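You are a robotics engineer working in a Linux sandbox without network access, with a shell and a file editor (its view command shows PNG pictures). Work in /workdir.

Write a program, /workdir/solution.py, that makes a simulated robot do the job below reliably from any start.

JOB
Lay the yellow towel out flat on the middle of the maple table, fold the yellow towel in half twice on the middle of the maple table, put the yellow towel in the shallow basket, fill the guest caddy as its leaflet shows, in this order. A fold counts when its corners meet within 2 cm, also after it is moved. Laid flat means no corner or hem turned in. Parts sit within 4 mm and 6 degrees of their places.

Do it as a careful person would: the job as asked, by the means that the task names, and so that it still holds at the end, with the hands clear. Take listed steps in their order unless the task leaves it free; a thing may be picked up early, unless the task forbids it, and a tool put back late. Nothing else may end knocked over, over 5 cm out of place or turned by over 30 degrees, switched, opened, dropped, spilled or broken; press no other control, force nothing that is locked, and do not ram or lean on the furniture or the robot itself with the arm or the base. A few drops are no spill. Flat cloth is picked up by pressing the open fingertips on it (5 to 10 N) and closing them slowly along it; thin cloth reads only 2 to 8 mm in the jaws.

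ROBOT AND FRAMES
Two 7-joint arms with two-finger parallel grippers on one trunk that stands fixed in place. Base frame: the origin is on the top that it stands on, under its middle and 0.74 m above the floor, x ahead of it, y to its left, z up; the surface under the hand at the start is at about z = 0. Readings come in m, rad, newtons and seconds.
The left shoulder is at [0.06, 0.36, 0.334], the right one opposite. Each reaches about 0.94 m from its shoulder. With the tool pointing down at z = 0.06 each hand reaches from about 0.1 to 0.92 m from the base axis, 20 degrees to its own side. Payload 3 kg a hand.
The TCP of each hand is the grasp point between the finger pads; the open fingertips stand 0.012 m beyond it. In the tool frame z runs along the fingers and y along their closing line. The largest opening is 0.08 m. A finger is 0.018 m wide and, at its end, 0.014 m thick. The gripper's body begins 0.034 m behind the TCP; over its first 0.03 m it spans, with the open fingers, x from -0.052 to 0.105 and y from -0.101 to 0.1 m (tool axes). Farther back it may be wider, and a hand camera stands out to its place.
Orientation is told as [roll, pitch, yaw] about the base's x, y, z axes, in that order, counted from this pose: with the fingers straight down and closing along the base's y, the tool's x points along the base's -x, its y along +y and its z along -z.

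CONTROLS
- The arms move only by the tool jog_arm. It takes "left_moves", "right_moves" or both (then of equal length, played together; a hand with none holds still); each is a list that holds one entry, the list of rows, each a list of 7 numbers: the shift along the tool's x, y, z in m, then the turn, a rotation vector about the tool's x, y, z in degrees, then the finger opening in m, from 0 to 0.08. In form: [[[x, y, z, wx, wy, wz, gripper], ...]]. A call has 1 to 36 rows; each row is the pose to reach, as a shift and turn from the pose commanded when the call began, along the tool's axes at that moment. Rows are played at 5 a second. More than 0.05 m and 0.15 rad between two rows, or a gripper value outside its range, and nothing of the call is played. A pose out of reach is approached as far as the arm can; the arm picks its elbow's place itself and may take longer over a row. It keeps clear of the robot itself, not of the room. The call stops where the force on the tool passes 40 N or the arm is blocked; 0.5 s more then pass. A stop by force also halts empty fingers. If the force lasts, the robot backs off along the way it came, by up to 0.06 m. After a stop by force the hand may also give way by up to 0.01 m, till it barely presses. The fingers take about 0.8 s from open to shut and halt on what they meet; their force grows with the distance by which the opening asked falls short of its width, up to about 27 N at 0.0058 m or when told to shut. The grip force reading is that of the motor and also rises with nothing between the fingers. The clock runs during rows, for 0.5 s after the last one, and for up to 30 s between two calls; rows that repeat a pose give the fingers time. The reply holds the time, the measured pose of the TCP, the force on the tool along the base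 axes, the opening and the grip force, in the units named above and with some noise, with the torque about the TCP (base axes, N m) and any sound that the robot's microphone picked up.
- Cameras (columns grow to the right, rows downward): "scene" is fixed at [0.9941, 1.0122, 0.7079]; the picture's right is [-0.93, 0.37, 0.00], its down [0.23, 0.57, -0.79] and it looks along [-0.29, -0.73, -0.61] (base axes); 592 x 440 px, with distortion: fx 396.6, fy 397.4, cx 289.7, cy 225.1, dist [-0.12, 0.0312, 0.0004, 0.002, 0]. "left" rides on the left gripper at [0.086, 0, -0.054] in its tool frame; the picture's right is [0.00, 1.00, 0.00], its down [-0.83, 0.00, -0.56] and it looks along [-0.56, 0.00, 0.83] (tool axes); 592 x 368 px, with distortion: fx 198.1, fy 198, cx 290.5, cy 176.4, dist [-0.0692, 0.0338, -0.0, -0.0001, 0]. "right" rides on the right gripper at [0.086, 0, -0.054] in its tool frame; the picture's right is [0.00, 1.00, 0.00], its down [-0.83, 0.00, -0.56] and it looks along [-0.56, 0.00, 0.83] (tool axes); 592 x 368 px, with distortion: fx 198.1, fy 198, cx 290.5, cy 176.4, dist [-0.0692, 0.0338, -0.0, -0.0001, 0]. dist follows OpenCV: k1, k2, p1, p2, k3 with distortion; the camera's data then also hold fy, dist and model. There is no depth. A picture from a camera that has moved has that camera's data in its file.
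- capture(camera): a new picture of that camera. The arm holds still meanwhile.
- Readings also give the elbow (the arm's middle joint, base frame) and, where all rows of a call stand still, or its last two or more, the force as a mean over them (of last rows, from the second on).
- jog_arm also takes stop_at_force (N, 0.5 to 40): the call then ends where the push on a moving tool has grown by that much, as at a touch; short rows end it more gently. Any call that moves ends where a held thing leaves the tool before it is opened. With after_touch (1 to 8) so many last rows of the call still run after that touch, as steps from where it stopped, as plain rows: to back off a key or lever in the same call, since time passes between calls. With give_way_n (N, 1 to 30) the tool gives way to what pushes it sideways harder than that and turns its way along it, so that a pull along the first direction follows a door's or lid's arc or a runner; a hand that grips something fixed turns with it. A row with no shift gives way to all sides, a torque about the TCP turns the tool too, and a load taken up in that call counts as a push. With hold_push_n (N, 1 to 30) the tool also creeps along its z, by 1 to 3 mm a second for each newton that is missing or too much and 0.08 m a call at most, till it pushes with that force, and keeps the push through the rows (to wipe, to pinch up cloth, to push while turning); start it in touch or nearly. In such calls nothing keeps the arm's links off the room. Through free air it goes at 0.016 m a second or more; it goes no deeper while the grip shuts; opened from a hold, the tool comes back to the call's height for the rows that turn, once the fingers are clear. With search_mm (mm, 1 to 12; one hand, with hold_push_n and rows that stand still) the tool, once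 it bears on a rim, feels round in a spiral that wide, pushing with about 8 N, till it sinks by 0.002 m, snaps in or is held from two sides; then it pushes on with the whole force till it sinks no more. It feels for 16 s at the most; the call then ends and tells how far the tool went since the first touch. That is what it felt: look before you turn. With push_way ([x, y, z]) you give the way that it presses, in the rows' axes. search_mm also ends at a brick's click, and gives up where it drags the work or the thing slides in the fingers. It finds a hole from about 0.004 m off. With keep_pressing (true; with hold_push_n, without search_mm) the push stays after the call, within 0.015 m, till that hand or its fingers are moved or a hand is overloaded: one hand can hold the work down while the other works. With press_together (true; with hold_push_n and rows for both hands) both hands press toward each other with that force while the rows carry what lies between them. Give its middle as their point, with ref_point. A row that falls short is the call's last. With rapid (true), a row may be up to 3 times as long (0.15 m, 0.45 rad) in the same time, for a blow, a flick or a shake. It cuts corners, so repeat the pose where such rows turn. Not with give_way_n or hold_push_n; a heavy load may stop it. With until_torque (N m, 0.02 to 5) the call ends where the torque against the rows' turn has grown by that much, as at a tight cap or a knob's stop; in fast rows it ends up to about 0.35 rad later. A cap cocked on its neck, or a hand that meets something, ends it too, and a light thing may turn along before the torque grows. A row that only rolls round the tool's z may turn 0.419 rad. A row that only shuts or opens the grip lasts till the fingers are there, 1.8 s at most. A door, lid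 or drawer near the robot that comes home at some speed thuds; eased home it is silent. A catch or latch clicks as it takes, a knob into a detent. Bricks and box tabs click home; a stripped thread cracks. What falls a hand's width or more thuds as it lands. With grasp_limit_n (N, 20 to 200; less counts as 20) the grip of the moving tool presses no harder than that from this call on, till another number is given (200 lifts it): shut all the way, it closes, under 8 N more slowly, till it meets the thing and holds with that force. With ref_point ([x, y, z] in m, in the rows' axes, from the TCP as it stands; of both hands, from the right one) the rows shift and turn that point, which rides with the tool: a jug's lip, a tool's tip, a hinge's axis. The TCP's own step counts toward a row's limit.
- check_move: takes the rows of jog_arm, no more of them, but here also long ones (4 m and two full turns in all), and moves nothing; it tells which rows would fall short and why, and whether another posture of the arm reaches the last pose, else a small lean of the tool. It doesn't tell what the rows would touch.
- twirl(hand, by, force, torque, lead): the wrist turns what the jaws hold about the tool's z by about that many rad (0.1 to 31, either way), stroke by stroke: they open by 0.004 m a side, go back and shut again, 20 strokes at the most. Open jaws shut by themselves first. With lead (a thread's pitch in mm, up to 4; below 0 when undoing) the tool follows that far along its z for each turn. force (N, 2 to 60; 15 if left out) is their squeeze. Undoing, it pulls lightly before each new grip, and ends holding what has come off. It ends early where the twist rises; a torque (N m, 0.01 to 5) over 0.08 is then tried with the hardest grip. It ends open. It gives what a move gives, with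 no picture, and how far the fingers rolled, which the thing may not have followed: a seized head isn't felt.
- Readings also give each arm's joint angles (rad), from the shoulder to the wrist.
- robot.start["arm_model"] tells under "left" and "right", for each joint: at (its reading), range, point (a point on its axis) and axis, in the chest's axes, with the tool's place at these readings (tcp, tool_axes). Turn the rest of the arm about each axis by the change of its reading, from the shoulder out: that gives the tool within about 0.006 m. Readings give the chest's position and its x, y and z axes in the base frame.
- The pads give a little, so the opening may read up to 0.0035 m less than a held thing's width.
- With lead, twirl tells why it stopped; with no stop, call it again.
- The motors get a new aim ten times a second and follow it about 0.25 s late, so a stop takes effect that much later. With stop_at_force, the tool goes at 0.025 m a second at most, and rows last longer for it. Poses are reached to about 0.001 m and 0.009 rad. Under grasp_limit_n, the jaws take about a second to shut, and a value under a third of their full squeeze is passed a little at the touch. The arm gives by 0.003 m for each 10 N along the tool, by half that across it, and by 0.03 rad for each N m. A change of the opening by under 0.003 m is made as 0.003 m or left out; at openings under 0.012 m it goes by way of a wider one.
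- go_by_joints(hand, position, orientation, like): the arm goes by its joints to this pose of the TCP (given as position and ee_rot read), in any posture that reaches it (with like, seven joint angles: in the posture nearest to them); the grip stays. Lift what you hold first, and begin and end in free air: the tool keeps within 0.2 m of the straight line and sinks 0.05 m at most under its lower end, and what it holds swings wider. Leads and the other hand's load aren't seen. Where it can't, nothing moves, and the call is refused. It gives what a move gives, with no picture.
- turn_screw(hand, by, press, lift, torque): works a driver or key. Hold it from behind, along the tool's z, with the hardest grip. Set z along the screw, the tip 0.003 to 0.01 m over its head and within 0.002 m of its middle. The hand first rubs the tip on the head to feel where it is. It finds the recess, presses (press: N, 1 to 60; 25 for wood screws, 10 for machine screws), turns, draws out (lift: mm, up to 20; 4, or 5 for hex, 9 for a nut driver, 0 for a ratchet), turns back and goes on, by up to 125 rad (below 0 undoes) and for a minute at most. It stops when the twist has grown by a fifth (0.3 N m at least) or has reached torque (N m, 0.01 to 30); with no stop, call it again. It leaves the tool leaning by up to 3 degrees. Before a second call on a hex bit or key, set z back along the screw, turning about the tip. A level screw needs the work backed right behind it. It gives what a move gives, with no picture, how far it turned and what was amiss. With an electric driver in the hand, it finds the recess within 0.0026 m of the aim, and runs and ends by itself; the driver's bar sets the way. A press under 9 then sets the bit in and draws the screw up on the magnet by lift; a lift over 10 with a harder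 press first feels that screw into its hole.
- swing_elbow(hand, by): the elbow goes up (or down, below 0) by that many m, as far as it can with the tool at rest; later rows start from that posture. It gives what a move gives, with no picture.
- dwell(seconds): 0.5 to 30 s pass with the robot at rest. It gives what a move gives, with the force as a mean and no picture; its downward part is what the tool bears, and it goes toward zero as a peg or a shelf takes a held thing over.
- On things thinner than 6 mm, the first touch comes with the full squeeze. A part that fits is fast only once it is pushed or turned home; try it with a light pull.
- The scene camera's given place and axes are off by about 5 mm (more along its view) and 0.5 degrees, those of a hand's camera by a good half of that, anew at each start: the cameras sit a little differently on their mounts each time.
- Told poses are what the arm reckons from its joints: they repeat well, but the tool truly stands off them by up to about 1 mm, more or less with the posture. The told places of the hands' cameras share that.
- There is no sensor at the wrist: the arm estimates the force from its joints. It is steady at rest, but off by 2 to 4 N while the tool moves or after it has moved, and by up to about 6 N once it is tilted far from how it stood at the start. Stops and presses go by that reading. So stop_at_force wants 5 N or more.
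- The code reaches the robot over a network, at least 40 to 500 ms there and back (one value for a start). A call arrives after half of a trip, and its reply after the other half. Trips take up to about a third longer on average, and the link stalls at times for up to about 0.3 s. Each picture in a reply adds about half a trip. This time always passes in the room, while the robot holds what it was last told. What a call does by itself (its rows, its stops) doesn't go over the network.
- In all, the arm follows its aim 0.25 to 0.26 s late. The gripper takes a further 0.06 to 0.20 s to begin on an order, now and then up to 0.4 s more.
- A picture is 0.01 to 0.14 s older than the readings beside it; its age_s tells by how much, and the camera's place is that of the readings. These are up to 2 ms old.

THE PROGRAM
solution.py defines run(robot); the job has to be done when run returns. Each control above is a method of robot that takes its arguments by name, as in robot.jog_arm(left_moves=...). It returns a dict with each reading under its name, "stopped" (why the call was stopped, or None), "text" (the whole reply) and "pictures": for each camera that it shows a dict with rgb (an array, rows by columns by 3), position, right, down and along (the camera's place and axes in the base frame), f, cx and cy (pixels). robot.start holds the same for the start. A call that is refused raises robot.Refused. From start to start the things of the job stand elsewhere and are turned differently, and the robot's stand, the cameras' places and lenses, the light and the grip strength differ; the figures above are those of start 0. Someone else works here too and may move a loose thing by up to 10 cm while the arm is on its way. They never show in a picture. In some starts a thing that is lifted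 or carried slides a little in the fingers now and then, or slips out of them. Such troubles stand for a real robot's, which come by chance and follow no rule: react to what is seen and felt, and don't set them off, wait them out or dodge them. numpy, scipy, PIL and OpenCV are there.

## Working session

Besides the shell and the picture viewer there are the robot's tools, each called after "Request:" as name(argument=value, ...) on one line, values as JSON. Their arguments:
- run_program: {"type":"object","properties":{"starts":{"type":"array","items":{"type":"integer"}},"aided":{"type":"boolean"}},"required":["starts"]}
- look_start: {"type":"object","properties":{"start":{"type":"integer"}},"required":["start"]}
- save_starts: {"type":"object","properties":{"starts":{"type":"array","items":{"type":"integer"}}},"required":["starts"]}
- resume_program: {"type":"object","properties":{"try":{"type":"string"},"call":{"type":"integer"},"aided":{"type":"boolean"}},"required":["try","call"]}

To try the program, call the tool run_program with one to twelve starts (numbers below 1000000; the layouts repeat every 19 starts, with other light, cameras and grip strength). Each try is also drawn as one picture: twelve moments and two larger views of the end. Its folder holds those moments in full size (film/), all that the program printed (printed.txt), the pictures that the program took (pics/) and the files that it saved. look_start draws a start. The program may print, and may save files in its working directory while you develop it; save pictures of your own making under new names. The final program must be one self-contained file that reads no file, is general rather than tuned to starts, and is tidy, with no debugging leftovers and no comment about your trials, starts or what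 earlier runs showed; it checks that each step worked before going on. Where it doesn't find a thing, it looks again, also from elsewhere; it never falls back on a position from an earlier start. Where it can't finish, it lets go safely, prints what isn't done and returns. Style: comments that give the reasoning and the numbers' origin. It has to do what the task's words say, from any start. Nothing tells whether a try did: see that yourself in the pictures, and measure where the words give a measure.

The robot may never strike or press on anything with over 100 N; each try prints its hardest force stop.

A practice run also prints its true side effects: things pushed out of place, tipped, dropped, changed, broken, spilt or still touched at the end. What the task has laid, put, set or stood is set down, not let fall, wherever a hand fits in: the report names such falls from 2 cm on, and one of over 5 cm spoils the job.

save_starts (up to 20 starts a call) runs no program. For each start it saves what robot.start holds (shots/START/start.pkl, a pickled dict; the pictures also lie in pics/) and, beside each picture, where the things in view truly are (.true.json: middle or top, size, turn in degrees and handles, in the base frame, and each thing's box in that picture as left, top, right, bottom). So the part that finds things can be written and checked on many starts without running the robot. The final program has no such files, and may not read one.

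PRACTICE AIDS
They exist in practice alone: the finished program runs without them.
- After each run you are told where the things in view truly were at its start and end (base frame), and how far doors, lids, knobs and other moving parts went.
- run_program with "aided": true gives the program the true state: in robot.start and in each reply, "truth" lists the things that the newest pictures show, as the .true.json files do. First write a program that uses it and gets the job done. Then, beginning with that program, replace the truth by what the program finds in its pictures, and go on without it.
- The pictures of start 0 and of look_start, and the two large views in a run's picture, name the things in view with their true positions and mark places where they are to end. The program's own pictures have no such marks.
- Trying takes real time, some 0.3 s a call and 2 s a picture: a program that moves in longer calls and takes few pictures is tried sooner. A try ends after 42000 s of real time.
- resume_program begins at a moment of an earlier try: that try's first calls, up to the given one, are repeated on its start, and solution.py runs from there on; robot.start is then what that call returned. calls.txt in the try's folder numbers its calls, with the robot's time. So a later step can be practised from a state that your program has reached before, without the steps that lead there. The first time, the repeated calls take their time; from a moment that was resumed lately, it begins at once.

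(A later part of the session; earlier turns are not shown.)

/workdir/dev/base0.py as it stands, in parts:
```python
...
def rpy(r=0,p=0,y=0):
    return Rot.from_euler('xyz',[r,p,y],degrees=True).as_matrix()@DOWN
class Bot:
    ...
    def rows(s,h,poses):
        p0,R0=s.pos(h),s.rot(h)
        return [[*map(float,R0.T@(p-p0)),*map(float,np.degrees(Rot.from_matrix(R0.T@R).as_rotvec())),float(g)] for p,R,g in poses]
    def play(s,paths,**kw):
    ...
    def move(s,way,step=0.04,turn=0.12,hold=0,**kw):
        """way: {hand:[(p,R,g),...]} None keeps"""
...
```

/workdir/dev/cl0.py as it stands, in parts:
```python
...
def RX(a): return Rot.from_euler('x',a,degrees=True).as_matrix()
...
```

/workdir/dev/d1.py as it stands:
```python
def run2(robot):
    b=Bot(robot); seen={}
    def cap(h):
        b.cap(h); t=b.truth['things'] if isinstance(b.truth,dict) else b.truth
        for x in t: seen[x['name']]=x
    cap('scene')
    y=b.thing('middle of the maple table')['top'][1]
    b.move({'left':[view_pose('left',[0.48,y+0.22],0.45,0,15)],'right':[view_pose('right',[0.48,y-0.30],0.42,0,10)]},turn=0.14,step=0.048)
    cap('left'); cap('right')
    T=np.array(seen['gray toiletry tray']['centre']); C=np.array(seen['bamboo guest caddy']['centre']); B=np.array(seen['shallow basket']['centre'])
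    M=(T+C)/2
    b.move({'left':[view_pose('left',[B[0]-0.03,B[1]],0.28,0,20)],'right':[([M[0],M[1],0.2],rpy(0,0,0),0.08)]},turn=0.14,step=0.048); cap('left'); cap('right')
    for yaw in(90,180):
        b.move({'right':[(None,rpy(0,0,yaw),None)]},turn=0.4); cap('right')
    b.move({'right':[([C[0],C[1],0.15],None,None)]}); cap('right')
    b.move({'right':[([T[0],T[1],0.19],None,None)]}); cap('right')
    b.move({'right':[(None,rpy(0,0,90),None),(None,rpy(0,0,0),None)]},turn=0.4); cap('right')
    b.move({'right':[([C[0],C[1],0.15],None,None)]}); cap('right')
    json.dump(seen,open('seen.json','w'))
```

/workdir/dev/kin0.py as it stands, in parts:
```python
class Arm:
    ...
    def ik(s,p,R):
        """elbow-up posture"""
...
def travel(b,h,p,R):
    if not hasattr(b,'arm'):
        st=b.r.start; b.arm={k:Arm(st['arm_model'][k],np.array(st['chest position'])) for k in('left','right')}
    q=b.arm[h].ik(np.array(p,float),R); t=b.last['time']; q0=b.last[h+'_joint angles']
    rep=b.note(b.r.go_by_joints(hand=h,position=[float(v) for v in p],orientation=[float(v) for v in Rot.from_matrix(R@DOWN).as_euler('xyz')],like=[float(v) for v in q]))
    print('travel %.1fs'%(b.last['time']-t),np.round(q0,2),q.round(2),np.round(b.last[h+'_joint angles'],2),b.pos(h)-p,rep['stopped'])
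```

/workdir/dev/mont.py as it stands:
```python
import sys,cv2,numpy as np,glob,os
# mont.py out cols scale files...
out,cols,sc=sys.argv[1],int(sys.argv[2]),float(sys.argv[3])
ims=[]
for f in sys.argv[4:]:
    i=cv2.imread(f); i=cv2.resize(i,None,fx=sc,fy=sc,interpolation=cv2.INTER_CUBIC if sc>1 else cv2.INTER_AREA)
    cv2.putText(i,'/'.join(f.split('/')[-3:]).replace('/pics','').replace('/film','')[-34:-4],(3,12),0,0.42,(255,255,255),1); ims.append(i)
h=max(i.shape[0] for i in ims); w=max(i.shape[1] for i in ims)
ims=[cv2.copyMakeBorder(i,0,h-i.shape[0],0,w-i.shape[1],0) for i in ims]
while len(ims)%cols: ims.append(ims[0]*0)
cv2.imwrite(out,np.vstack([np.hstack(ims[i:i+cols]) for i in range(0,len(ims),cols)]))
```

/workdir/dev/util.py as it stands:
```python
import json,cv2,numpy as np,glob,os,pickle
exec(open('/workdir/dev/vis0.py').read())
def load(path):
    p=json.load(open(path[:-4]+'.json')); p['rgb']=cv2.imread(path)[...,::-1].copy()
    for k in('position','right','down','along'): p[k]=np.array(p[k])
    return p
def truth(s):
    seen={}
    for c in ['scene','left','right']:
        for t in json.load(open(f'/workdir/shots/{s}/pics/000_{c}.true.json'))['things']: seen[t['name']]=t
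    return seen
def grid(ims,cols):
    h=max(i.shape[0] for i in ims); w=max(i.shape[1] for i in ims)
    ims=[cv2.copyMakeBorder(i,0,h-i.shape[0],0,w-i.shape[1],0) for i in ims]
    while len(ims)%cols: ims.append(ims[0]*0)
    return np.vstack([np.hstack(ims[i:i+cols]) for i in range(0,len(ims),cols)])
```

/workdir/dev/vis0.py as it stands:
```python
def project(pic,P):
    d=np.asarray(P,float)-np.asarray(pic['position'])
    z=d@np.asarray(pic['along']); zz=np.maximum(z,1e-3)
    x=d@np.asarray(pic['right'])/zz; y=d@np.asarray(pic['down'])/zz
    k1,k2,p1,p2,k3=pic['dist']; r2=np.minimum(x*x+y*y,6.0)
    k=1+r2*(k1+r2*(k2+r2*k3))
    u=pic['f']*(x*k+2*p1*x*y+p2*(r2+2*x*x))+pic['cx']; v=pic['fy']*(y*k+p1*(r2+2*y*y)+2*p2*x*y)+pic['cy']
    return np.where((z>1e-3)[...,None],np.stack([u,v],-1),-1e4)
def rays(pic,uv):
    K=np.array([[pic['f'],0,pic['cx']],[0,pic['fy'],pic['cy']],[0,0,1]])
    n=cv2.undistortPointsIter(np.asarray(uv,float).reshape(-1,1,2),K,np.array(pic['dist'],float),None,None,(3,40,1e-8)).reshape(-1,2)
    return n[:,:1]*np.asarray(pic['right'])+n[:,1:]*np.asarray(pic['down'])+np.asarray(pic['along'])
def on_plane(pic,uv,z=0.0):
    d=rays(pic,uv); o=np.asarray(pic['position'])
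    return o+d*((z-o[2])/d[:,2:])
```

View /workdir/v/a.png

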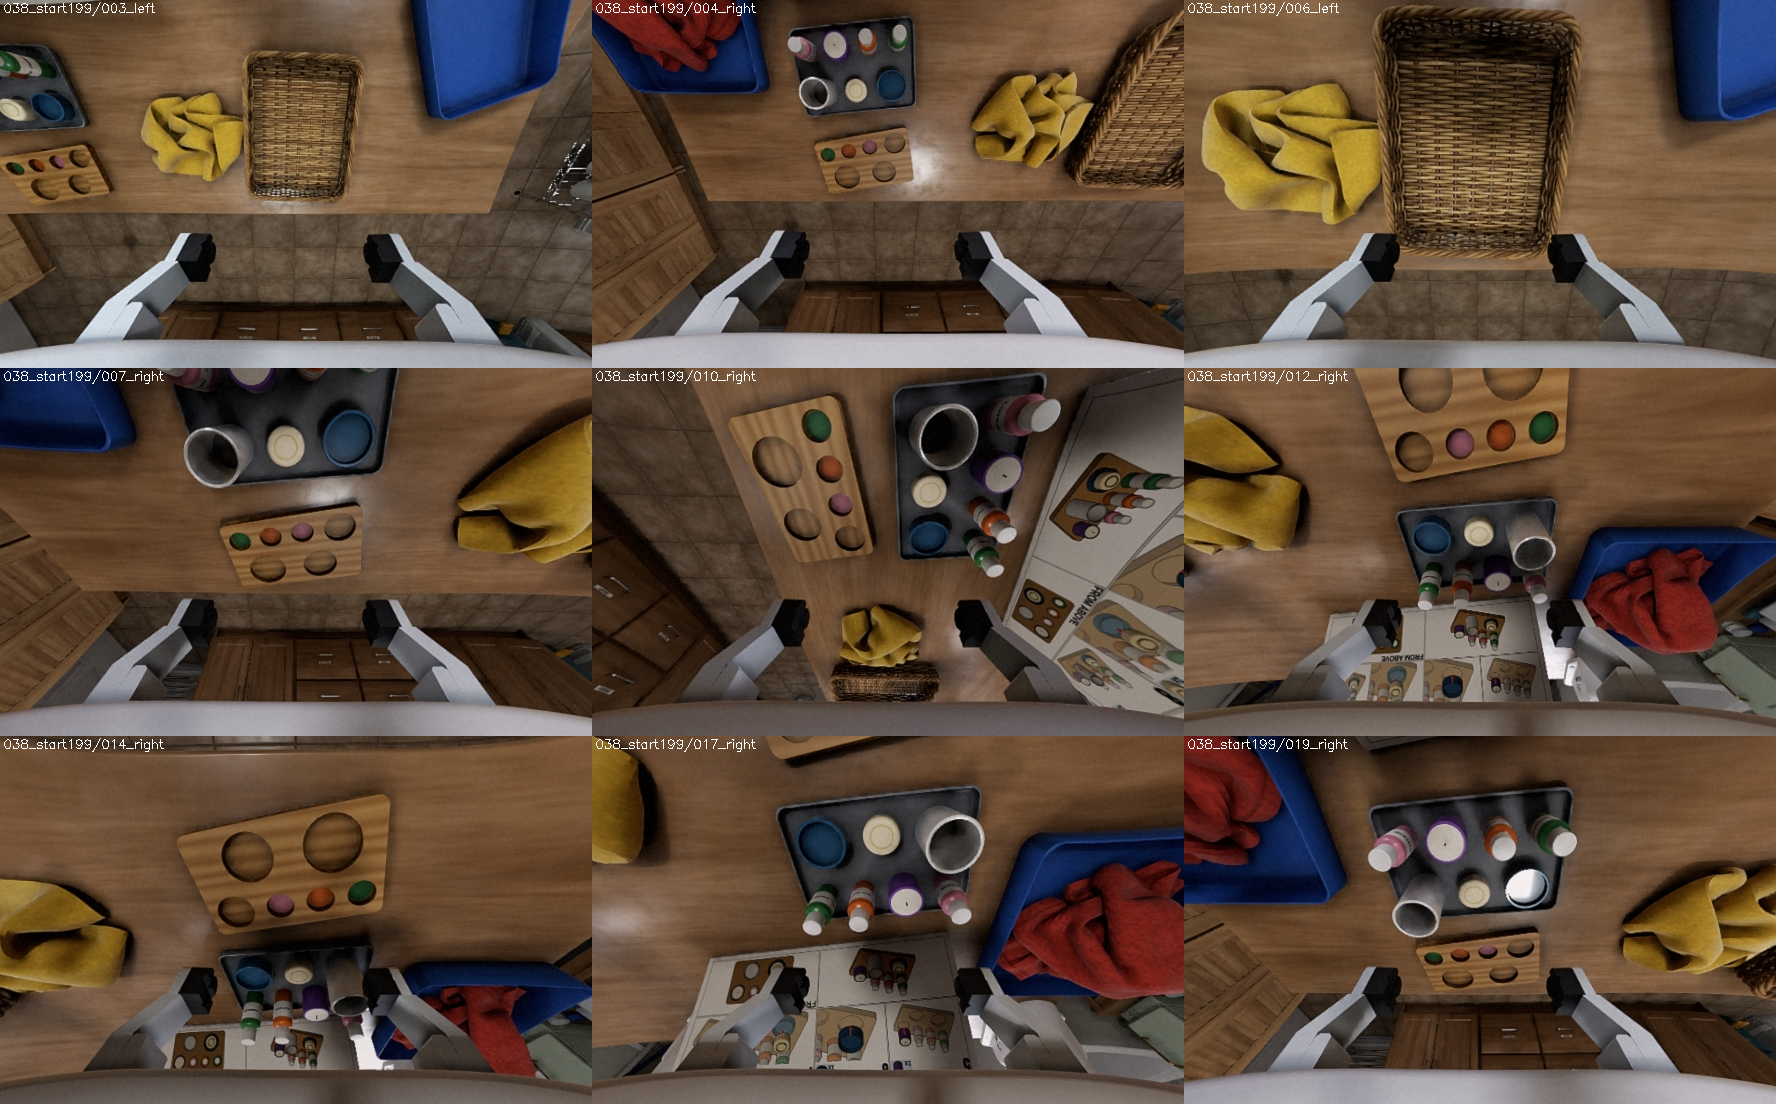

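```bash
cd /workdir; sed -i 's/,float(g)\] for p,R,g in poses/,float(np.clip(g,0,0.08))] for p,R,g in poses/' dev/base0.py
cat >> dev/d1.py <<'E'
    if y<0:
        L=np.array(seen['guest caddy leaflet']['centre'])
        for dy in(-0.1,0.1):
            b.move({'right':[([0.45,L[1]+dy,0.2],rpy(0,0,90),None),([0.40,L[1]+dy,0.16],rpy(0,-15,180),None)]},turn=0.14); cap('right')
        b.move({'right':[([0.55,-0.14,0.33],rpy(0,0,90),0.08),([0.55,-0.14,0.33],rpy(0,0,0),0.05)],'left':[([0.52,0.2,0.3],rpy(0,0,90),0.08),([0.55,0.16,0.30],RX(-110)@rpy(0,0,-90)if 0 else RX(-56)@rpy(0,0,-90),0.08)]},turn=0.14) if 0 else None
        b.move({'right':[([0.55,-0.16,0.33],rpy(0,0,90),0.08),([0.55,-0.16,0.33],rpy(0,0,0),0.05)],'left':[([0.52,0.2,0.3],rpy(0,0,-45),0.08),([0.55,0.12,0.25],RX(-56)@rpy(0,0,90) if 0 else RX(-50)@rpy(0,0,-90)@np.eye(3),0.08)]},turn=0.14) if 0 else None
        b.move({'right':[([0.55,-0.16,0.33],rpy(0,0,90),0.08),([0.55,-0.16,0.33],rpy(0,0,0),0.05)]},turn=0.14)
        travel(b,'left',[0.55,0.07,0.24],RX(-56)@rpy(0,0,-90)); cap('left')
        b.move({'right':[(None,rpy(0,0,90),None)]},turn=0.4); cap('left')
E
sed -i '/if 0 else None/d' dev/d1.py
python3 - <<'E'
import pickle,time
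exec(open('/workdir/dev/base0.py').read()); exec(open('/workdir/dev/kin0.py').read()); exec(open('/workdir/dev/cl0.py').read())
s=pickle.load(open('/workdir/shots/15/start.pkl','rb'))
a=Arm(s['arm_model']['left'],np.array(s['chest position'])); R=RX(-56)@rpy(0,0,-90); p=np.array([0.55,0.07,0.24])
print(a.ik(p,R), p+R@[0.086,0,-0.054], R@[-0.56,0,0.83])
E
cat dev/base0.py dev/vis0.py dev/cl0.py dev/kin0.py dev/d1.py > solution.py
```

```text
[ 0.3403  0.1539  0.      2.2624  1.3639  0.9248 -2.2418] [0.55   0.1629 0.1989] [ 0.     -1.0012  0.0001]
```

```bash
cd /workdir; sed -i 's/\[0.55,0.07,0.24\]/[0.55,0.04,0.42]/' dev/d1.py; cat dev/base0.py dev/vis0.py dev/cl0.py dev/kin0.py dev/d1.py > solution.py
```

```text
(no output)
```

Request:
run_program(starts=[203,205,206,207,214], aided=true)

```text
start 203: the program ran to its end; ended at 16 s after 19 calls; force stops 0; side effects: none; picture: runs/039_start203/film.png
truly, at the start (base frame, m): yellow towel middle [0.537, 0.179, 0.022], its own corners [[0.521, 0.118, 0.003], [0.447, 0.237, 0.004], [0.51, 0.242, 0.041], [0.593, 0.085, 0.003]], 29% lying open; middle of the maple table top [0.46, 0.18, 0.0], turned 90.0 degrees; towel basket top [0.546, 0.413, 0.008], turned 87.0 degrees; bamboo guest caddy middle [0.634, -0.148, 0.008], turned 111.0 degrees; mini shampoo middle [0.408, -0.092, 0.043], turned 90.0 degrees; mini lotion middle [0.408, -0.248, 0.043], turned 90.0 degrees; mini body wash middle [0.408, -0.142, 0.043], turned 90.0 degrees; votive candle middle [0.408, -0.195, 0.025], turned 90.0 degrees; round guest dish middle [0.478, -0.106, 0.015], turned 90.0 degrees; guest cup middle [0.478, -0.236, 0.039], turned 90.0 degrees; round guest soap middle [0.48, -0.173, 0.015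], turned 90.0 degrees; shallow basket middle [0.546, 0.413, 0.023], turned 87.0 degrees; gray toiletry tray middle [0.445, -0.17, 0.007], turned 90.0 degrees
truly, at the end (base frame, m): yellow towel middle [0.537, 0.179, 0.022], its own corners [[0.521, 0.118, 0.003], [0.447, 0.237, 0.004], [0.51, 0.242, 0.041], [0.593, 0.085, 0.003]], 29% lying open; middle of the maple table top [0.46, 0.18, 0.0], turned 90.0 degrees; towel basket top [0.546, 0.413, 0.008], turned 87.0 degrees; bamboo guest caddy middle [0.634, -0.148, 0.008], turned 111.0 degrees; mini shampoo middle [0.408, -0.092, 0.043], turned 90.0 degrees; mini lotion middle [0.408, -0.248, 0.043], turned 90.0 degrees; mini body wash middle [0.408, -0.142, 0.043], turned 90.0 degrees; votive candle middle [0.408, -0.195, 0.025], turned 90.0 degrees; round guest dish middle [0.478, -0.106, 0.015], turned 90.0 degrees; guest cup middle [0.478, -0.236, 0.039], turned 90.0 degrees; round guest soap middle [0.48, -0.173, 0.015], turned 90.0 degrees; shallow basket middle [0.546, 0.413, 0.023], turned 87.0 degrees; gray toiletry tray middle [0.445, -0.17, 0.007], turned 90.0 degrees; small towel tub middle [0.478, 0.752, 0.023], turned 105.0 degrees; red t-shirt middle [0.347, -0.461, 0.036], its own corners (two of the hem, then the upper outer ends) [[0.426, -0.457, 0.005], [0.354, -0.465, 0.005], [0.298, -0.363, 0.005], [0.402, -0.538, 0.005]], the middle of its top edge [0.263, -0.438, 0.009], 20% lying open; guest caddy leaflet middle [0.202, -0.05, 0.133], turned 89.0 degrees

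start 205: the program ran to its end; ended at 44 s after 28 calls; force stops 0; side effects: none; picture: runs/039_start205/film.png
truly, at the start (base frame, m): yellow towel middle [0.537, -0.121, 0.022], its own corners [[0.521, -0.182, 0.003], [0.447, -0.063, 0.004], [0.51, -0.058, 0.041], [0.593, -0.215, 0.003]], 29% lying open; middle of the maple table top [0.46, -0.12, 0.0], turned 90.0 degrees; towel basket top [0.512, 0.164, 0.008], turned 80.0 degrees; bamboo guest caddy middle [0.65, -0.441, 0.008], turned 85.0 degrees; mini shampoo middle [0.408, -0.402, 0.043], turned 99.0 degrees; mini lotion middle [0.431, -0.556, 0.043], turned 99.0 degrees; mini body wash middle [0.415, -0.451, 0.043], turned 99.0 degrees; votive candle middle [0.423, -0.504, 0.025], turned 99.0 degrees; round guest dish middle [0.479, -0.405, 0.015], turned 99.0 degrees; guest cup middle [0.499, -0.534, 0.039], turned 99.0 degrees; round guest soap middle [0.491, -0.471, 0.015], turned 99.0 degrees; gray toiletry tray middle [0.456, -0.473, 0.007], turned 99.0 degrees; shallow basket middle [0.512, 0.164, 0.023], turned 80.0 degrees; guest caddy leaflet middle [0.235, -0.405, 0.133], turned 89.0 degrees; red t-shirt middle [0.347, -0.761, 0.036], its own corners (two of the hem, then the upper outer ends) [[0.426, -0.757, 0.005], [0.354, -0.765, 0.005], [0.298, -0.663, 0.005], [0.402, -0.838, 0.005]], the middle of its top edge [0.263, -0.738, 0.009], 20% lying open; small wash tub middle [0.35, -0.752, 0.023], turned 90.0 degrees
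truly, at the end (base frame, m): yellow towel middle [0.537, -0.121, 0.022], its own corners [[0.521, -0.182, 0.003], [0.447, -0.063, 0.004], [0.51, -0.058, 0.041], [0.593, -0.215, 0.003]], 29% lying open; middle of the maple table top [0.46, -0.12, 0.0], turned 90.0 degrees; towel basket top [0.512, 0.164, 0.008], turned 80.0 degrees; bamboo guest caddy middle [0.65, -0.441, 0.008], turned 85.0 degrees; mini shampoo middle [0.408, -0.402, 0.043], turned 99.0 degrees; mini lotion middle [0.431, -0.556, 0.043], turned 99.0 degrees; mini body wash middle [0.415, -0.451, 0.043], turned 99.0 degrees; votive candle middle [0.423, -0.504, 0.025], turned 99.0 degrees; round guest dish middle [0.479, -0.405, 0.015], turned 99.0 degrees; guest cup middle [0.499, -0.534, 0.039], turned 99.0 degrees; round guest soap middle [0.491, -0.471, 0.015], turned 99.0 degrees; shallow basket middle [0.512, 0.164, 0.023], turned 80.0 degrees
travel 3.8s [ 0.35  0.27 -0.01  2.02  0.13  1.19  0.28] [ 0.38 -0.08  0.    2.13  1.14  1.02 -1.81] [ 0.32 -0.08  0.06  2.13  1.14  1.02 -1.81] [0.0001 0.     0.    ] None

start 206: the program ran to its end; ended at 19 s after 19 calls; force stops 0; side effects: none; picture: runs/039_start206/film.png
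truly, at the start (base frame, m): yellow towel middle [0.537, 0.279, 0.022], its own corners [[0.521, 0.218, 0.003], [0.447, 0.337, 0.004], [0.51, 0.342, 0.041], [0.593, 0.185, 0.003]], 29% lying open; middle of the maple table top [0.46, 0.28, 0.0], turned 90.0 degrees; towel basket top [0.525, 0.553, 0.008], turned 65.0 degrees; bamboo guest caddy middle [0.637, -0.123, 0.008], turned -179.0 degrees; mini shampoo middle [0.408, 0.008, 0.043], turned 90.0 degrees; mini lotion middle [0.408, -0.148, 0.043], turned 90.0 degrees; mini body wash middle [0.408, -0.042, 0.043], turned 90.0 degrees; votive candle middle [0.408, -0.095, 0.025], turned 90.0 degrees; round guest dish middle [0.478, -0.006, 0.015], turned 90.0 degrees; guest cup middle [0.478, -0.136, 0.039], turned 90.0 degrees; round guest soap middle [0.48, -0.073, 0.015], turned 90.0 degrees; shallow basket middle [0.525, 0.553, 0.023], turned 65.0 degrees; gray toiletry tray middle [0.445, -0.07, 0.007], turned 90.0 degrees; guest caddy leaflet middle [0.205, 0.037, 0.133], turned 93.0 degrees; red t-shirt middle [0.347, -0.361, 0.036], its own corners (two of the hem, then the upper outer ends) [[0.426, -0.357, 0.005], [0.354, -0.365, 0.005], [0.298, -0.263, 0.005], [0.402, -0.438, 0.005]], the middle of its top edge [0.263, -0.338, 0.009], 20% lying open
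truly, at the end (base frame, m): yellow towel middle [0.537, 0.279, 0.022], its own corners [[0.521, 0.218, 0.003], [0.447, 0.337, 0.004], [0.51, 0.342, 0.041], [0.593, 0.185, 0.003]], 29% lying open; middle of the maple table top [0.46, 0.28, 0.0], turned 90.0 degrees; towel basket top [0.525, 0.553, 0.008], turned 65.0 degrees; bamboo guest caddy middle [0.637, -0.123, 0.008], turned -179.0 degrees; mini shampoo middle [0.408, 0.008, 0.043], turned 90.0 degrees; mini lotion middle [0.408, -0.148, 0.043], turned 90.0 degrees; mini body wash middle [0.408, -0.042, 0.043], turned 90.0 degrees; votive candle middle [0.408, -0.095, 0.025], turned 90.0 degrees; round guest dish middle [0.478, -0.006, 0.015], turned 90.0 degrees; guest cup middle [0.478, -0.136, 0.039], turned 90.0 degrees; round guest soap middle [0.48, -0.073, 0.015], turned 90.0 degrees; shallow basket middle [0.525, 0.553, 0.023], turned 65.0 degrees; gray toiletry tray middle [0.445, -0.07, 0.007], turned 90.0 degrees; red t-shirt middle [0.347, -0.361, 0.036], its own corners (two of the hem, then the upper outer ends) [[0.426, -0.357, 0.005], [0.354, -0.365, 0.005], [0.298, -0.263, 0.005], [0.402, -0.438, 0.005]], the middle of its top edge [0.263, -0.338, 0.009], 20% lying open; small wash tub middle [0.35, -0.352, 0.023], turned 90.0 degrees; small towel tub middle [0.417, 0.915, 0.023], turned 87.0 degrees

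start 207: the program ran to its end; ended at 14 s after 19 calls; force stops 0; side effects: none; picture: runs/039_start207/film.png
truly, at the start (base frame, m): yellow towel middle [0.536, 0.177, 0.024], its own corners [[0.521, 0.118, 0.003], [0.449, 0.24, 0.003], [0.503, 0.226, 0.052], [0.592, 0.084, 0.003]], 27% lying open; middle of the maple table top [0.46, 0.18, 0.0], turned 90.0 degrees; towel basket top [0.504, 0.428, 0.008], turned 61.0 degrees; bamboo guest caddy middle [0.637, -0.166, 0.008], turned 92.0 degrees; mini shampoo middle [0.422, -0.095, 0.043], turned 88.0 degrees; mini lotion middle [0.417, -0.251, 0.043], turned 88.0 degrees; mini body wash middle [0.421, -0.145, 0.043], turned 88.0 degrees; votive candle middle [0.419, -0.198, 0.025], turned 88.0 degrees; round guest dish middle [0.492, -0.111, 0.015], turned 88.0 degrees; guest cup middle [0.487, -0.241, 0.039], turned 88.0 degrees; round guest soap middle [0.491, -0.178, 0.015], turned 88.0 degrees; gray toiletry tray middle [0.457, -0.174, 0.007], turned 88.0 degrees; shallow basket middle [0.504, 0.428, 0.023], turned 61.0 degrees; guest caddy leaflet middle [0.226, -0.044, 0.133], turned 82.0 degrees; red t-shirt middle [0.347, -0.461, 0.036], its own corners (two of the hem, then the upper outer ends) [[0.426, -0.457, 0.005], [0.354, -0.465, 0.005], [0.298, -0.363, 0.005], [0.402, -0.538, 0.005]], the middle of its top edge [0.263, -0.438, 0.009], 20% lying open; small wash tub middle [0.35, -0.452, 0.023], turned 90.0 degrees
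truly, at the end (base frame, m): yellow towel middle [0.536, 0.177, 0.024], its own corners [[0.521, 0.118, 0.003], [0.449, 0.24, 0.003], [0.503, 0.226, 0.052], [0.592, 0.084, 0.003]], 27% lying open; middle of the maple table top [0.46, 0.18, 0.0], turned 90.0 degrees; towel basket top [0.504, 0.428, 0.008], turned 61.0 degrees; bamboo guest caddy middle [0.637, -0.166, 0.008], turned 92.0 degrees; mini shampoo middle [0.422, -0.095, 0.043], turned 88.0 degrees; mini lotion middle [0.417, -0.251, 0.043], turned 88.0 degrees; mini body wash middle [0.421, -0.145, 0.043], turned 88.0 degrees; votive candle middle [0.419, -0.198, 0.025], turned 88.0 degrees; round guest dish middle [0.492, -0.111, 0.015], turned 88.0 degrees; guest cup middle [0.487, -0.241, 0.039], turned 88.0 degrees; round guest soap middle [0.491, -0.178, 0.015], turned 88.0 degrees; shallow basket middle [0.504, 0.428, 0.023], turned 61.0 degrees; gray toiletry tray middle [0.457, -0.174, 0.007], turned 88.0 degrees; guest caddy leaflet middle [0.226, -0.044, 0.133], turned 82.0 degrees; red t-shirt middle [0.347, -0.461, 0.036], its own corners (two of the hem, then the upper outer ends) [[0.426, -0.457, 0.005], [0.354, -0.465, 0.005], [0.298, -0.363, 0.005], [0.402, -0.538, 0.005]], the middle of its top edge [0.263, -0.438, 0.009], 20% lying open; small wash tub middle [0.35, -0.452, 0.023], turned 90.0 degrees

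start 214: the program ran to its end; ended at 18 s after 19 calls; force stops 0; side effects: none; picture: runs/039_start214/film.png
truly, at the start (base frame, m): yellow towel middle [0.537, 0.329, 0.022], its own corners [[0.521, 0.268, 0.003], [0.447, 0.387, 0.004], [0.51, 0.392, 0.041], [0.593, 0.235, 0.003]], 29% lying open; middle of the maple table top [0.46, 0.33, 0.0], turned 90.0 degrees; towel basket top [0.484, 0.58, 0.008], turned 95.0 degrees; bamboo guest caddy middle [0.635, 0.047, 0.008], turned -103.0 degrees; mini shampoo middle [0.402, 0.048, 0.043], turned 95.0 degrees; mini lotion middle [0.414, -0.107, 0.043], turned 95.0 degrees; mini body wash middle [0.406, -0.002, 0.043], turned 95.0 degrees; votive candle middle [0.41, -0.055, 0.025], turned 95.0 degrees; round guest dish middle [0.473, 0.04, 0.015], turned 95.0 degrees; guest cup middle [0.483, -0.09, 0.039], turned 95.0 degrees; round guest soap middle [0.48, -0.027, 0.015], turned 95.0 degrees; gray toiletry tray middle [0.445, -0.027, 0.007], turned 95.0 degrees; shallow basket middle [0.484, 0.58, 0.023], turned 95.0 degrees; guest caddy leaflet middle [0.198, 0.057, 0.133], turned 85.0 degrees; red t-shirt middle [0.347, -0.311, 0.036], its own corners (two of the hem, then the upper outer ends) [[0.426, -0.307, 0.005], [0.354, -0.315, 0.005], [0.298, -0.213, 0.005], [0.402, -0.388, 0.005]], the middle of its top edge [0.263, -0.288, 0.009], 20% lying open; small wash tub middle [0.35, -0.302, 0.023], turned 90.0 degrees
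truly, at the end (base frame, m): yellow towel middle [0.537, 0.329, 0.022], its own corners [[0.521, 0.268, 0.003], [0.447, 0.387, 0.004], [0.51, 0.392, 0.041], [0.593, 0.235, 0.003]], 29% lying open; middle of the maple table top [0.46, 0.33, 0.0], turned 90.0 degrees; towel basket top [0.484, 0.58, 0.008], turned 95.0 degrees; bamboo guest caddy middle [0.635, 0.047, 0.008], turned -103.0 degrees; mini shampoo middle [0.402, 0.048, 0.043], turned 95.0 degrees; mini lotion middle [0.414, -0.107, 0.043], turned 95.0 degrees; mini body wash middle [0.406, -0.002, 0.043], turned 95.0 degrees; votive candle middle [0.41, -0.055, 0.025], turned 95.0 degrees; round guest dish middle [0.473, 0.04, 0.015], turned 95.0 degrees; guest cup middle [0.483, -0.09, 0.039], turned 95.0 degrees; round guest soap middle [0.48, -0.027, 0.015], turned 95.0 degrees; shallow basket middle [0.484, 0.58, 0.023], turned 95.0 degrees; gray toiletry tray middle [0.445, -0.027, 0.007], turned 95.0 degrees; guest caddy leaflet middle [0.198, 0.057, 0.133], turned 85.0 degrees; small towel tub middle [0.264, 0.883, 0.023], turned 99.0 degrees
```

```bash
cd /workdir; python3 dev/mont.py v/a.png 2 1.5 $(ls runs/039_start205/pics/*.png | tail -4)
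```

```text
(no output)
```

View /workdir/v/a.png

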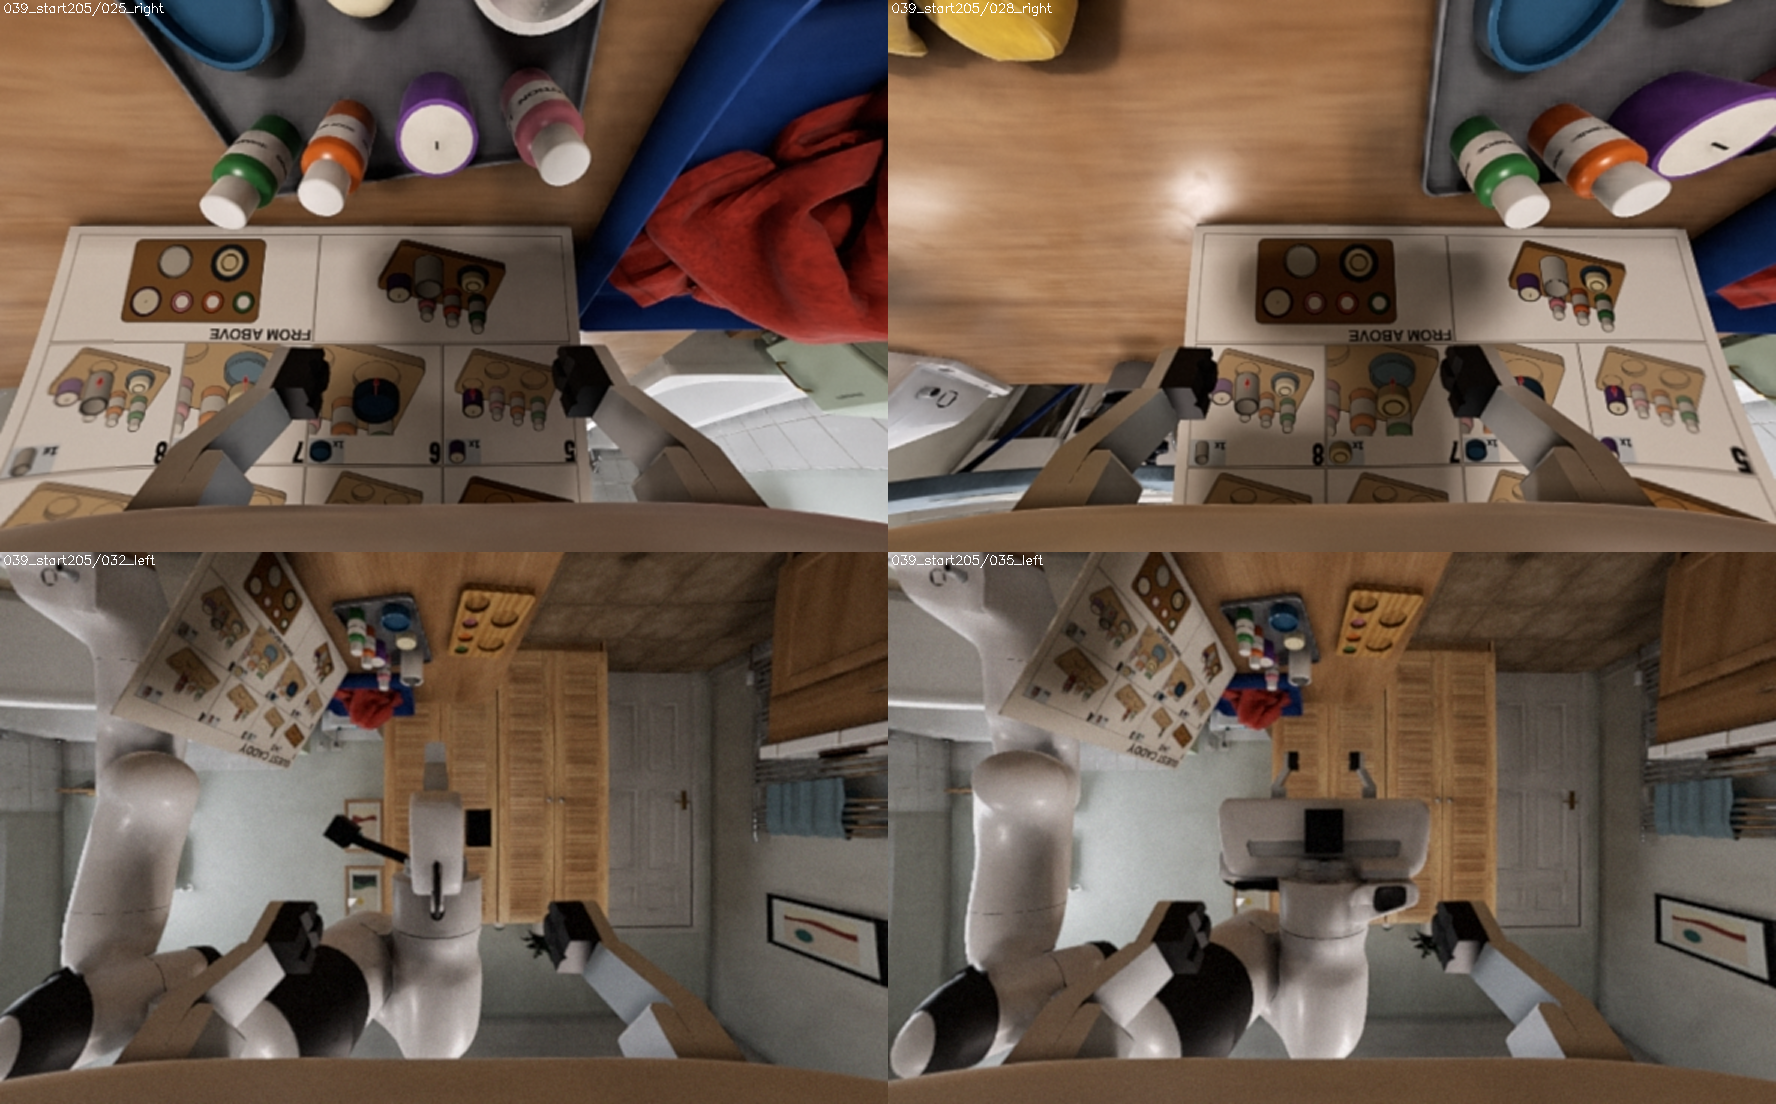

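```bash
cd /workdir/dev; python3 - <<'E'
from util import *
a=load('../runs/039_start205/pics/025_right.png'); b=load('../runs/039_start205/pics/028_right.png')
Z=lambda p,x0,y0,x1,y1,s: cv2.resize(p['rgb'][y0:y1,x0:x1,::-1],None,fx=s,fy=s,interpolation=cv2.INTER_CUBIC)[::-1,::-1]
g=lambda im:(255*(im/255.)**0.6).astype(np.uint8)
t=[g(Z(a,20,230,125,300,5)),g(Z(b,200,230,305,300,5)),g(Z(b,405,150,510,225,5))]
for n,ax in(('032',0),('035',0)):
    p=load(f'../runs/039_start205/pics/{n}_left.png')
    X,Zz=np.meshgrid(np.arange(-0.13,0.13,0.0005),np.arange(0.16,-0.03,-0.0005))
    uv=project(p,np.stack([0.55+X,X*0-0.16,0.33+Zz],-1)).astype(np.float32)
    im=g(cv2.remap(p['rgb'][...,::-1].copy(),uv[...,0],uv[...,1],cv2.INTER_CUBIC))
    for k in range(-12,13,2): cv2.line(im,(260+k*20,0),(260+k*20,380),(0,255,0) if k==0 else (90,90,255),1)
    for k in range(-2,17,2): cv2.line(im,(0,320-k*20),(520,320-k*20),(0,255,0) if k==0 else (90,90,255),1)
    t.append(im)
cv2.imwrite('../v/a.png',grid(t,3))
E
```

```text
(no output)
```

View /workdir/v/a.png

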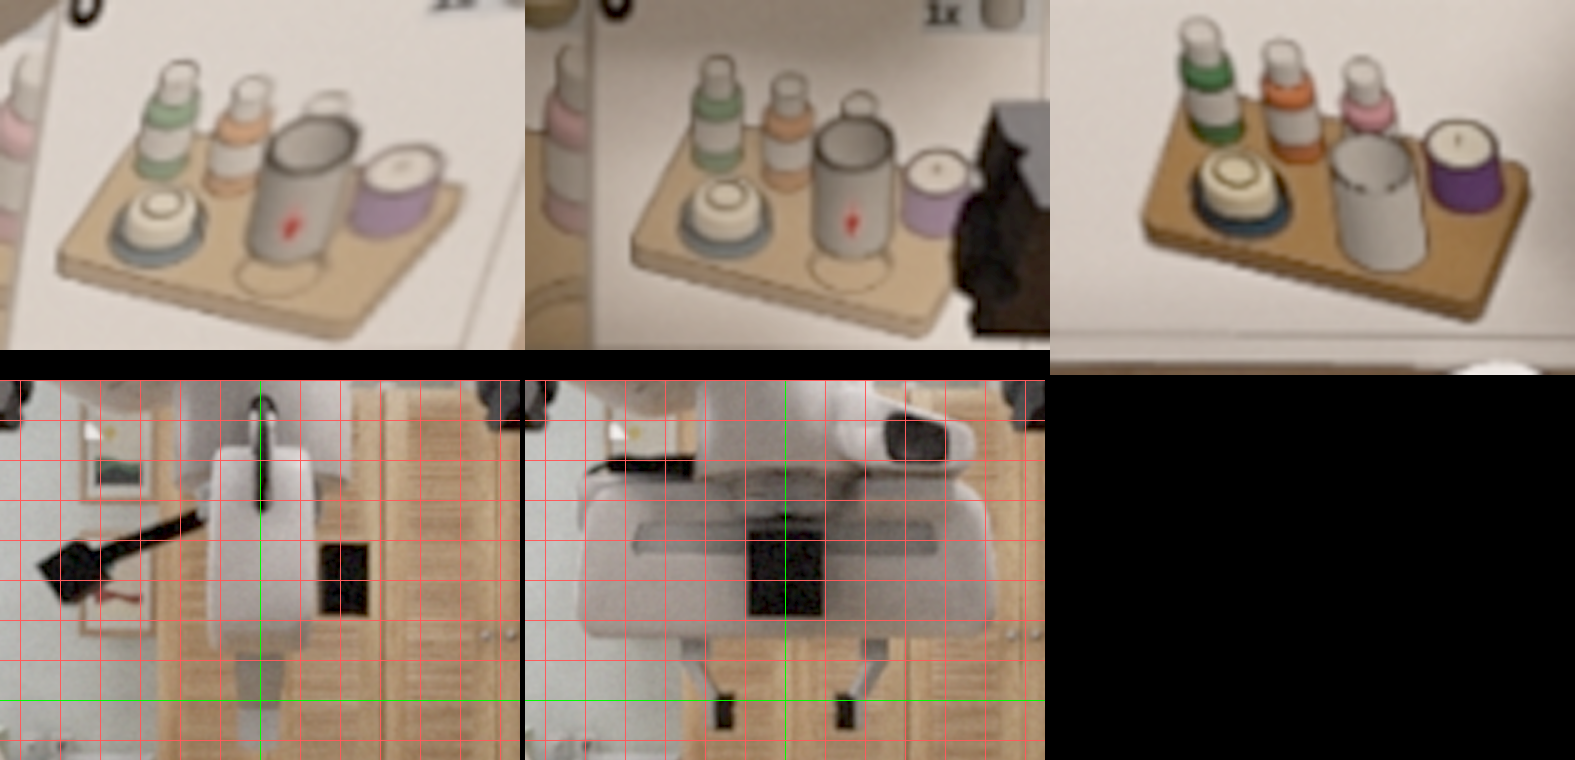

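```bash
cd /workdir/dev; cat >> util.py <<'E'
def run_pics(d,cam=None):
    return [load(f) for f in sorted(glob.glob(f'/workdir/runs/{d}/pics/*.png')) if not os.path.basename(f).startswith('000') and (cam is None or cam in f)]
def seen(d): return json.load(open(f'/workdir/runs/{d}/seen.json'))
DATA=[os.path.basename(os.path.dirname(f)) for f in sorted(glob.glob('/workdir/runs/03[89]*/seen.json'))]
def rect_view(p,c,yaw,z,w,h,res):
    U,V=np.meshgrid(np.arange(-w,w,res),np.arange(h,-h,-res)); a=np.radians(yaw)
    uv=project(p,np.stack([c[0]+U*np.cos(a)-V*np.sin(a),c[1]+U*np.sin(a)+V*np.cos(a),U*0+z],-1)).astype(np.float32)
    return cv2.remap(p['rgb'][...,::-1].copy(),uv[...,0],uv[...,1],cv2.INTER_CUBIC)
E
python3 - <<'E'
from util import *
t=[]
for d in DATA[:2]+DATA[9:11]:
    c=seen(d)['bamboo guest caddy']; P=run_pics(d,'right')
    for i in(2,4,7):
        im=rect_view(P[i],c['centre'],c['yaw'],0.015,0.115,0.075,0.0004)
        for k in range(-10,11,2): cv2.line(im,(287+k*25,0),(287+k*25,8),(0,255,0))
        for k in range(-6,7,2): cv2.line(im,(0,187+k*25),(8,187+k*25),(0,255,0))
        t.append(im)
cv2.imwrite('../v/a.png',grid(t,3))
E
```

```text
(no output)
```

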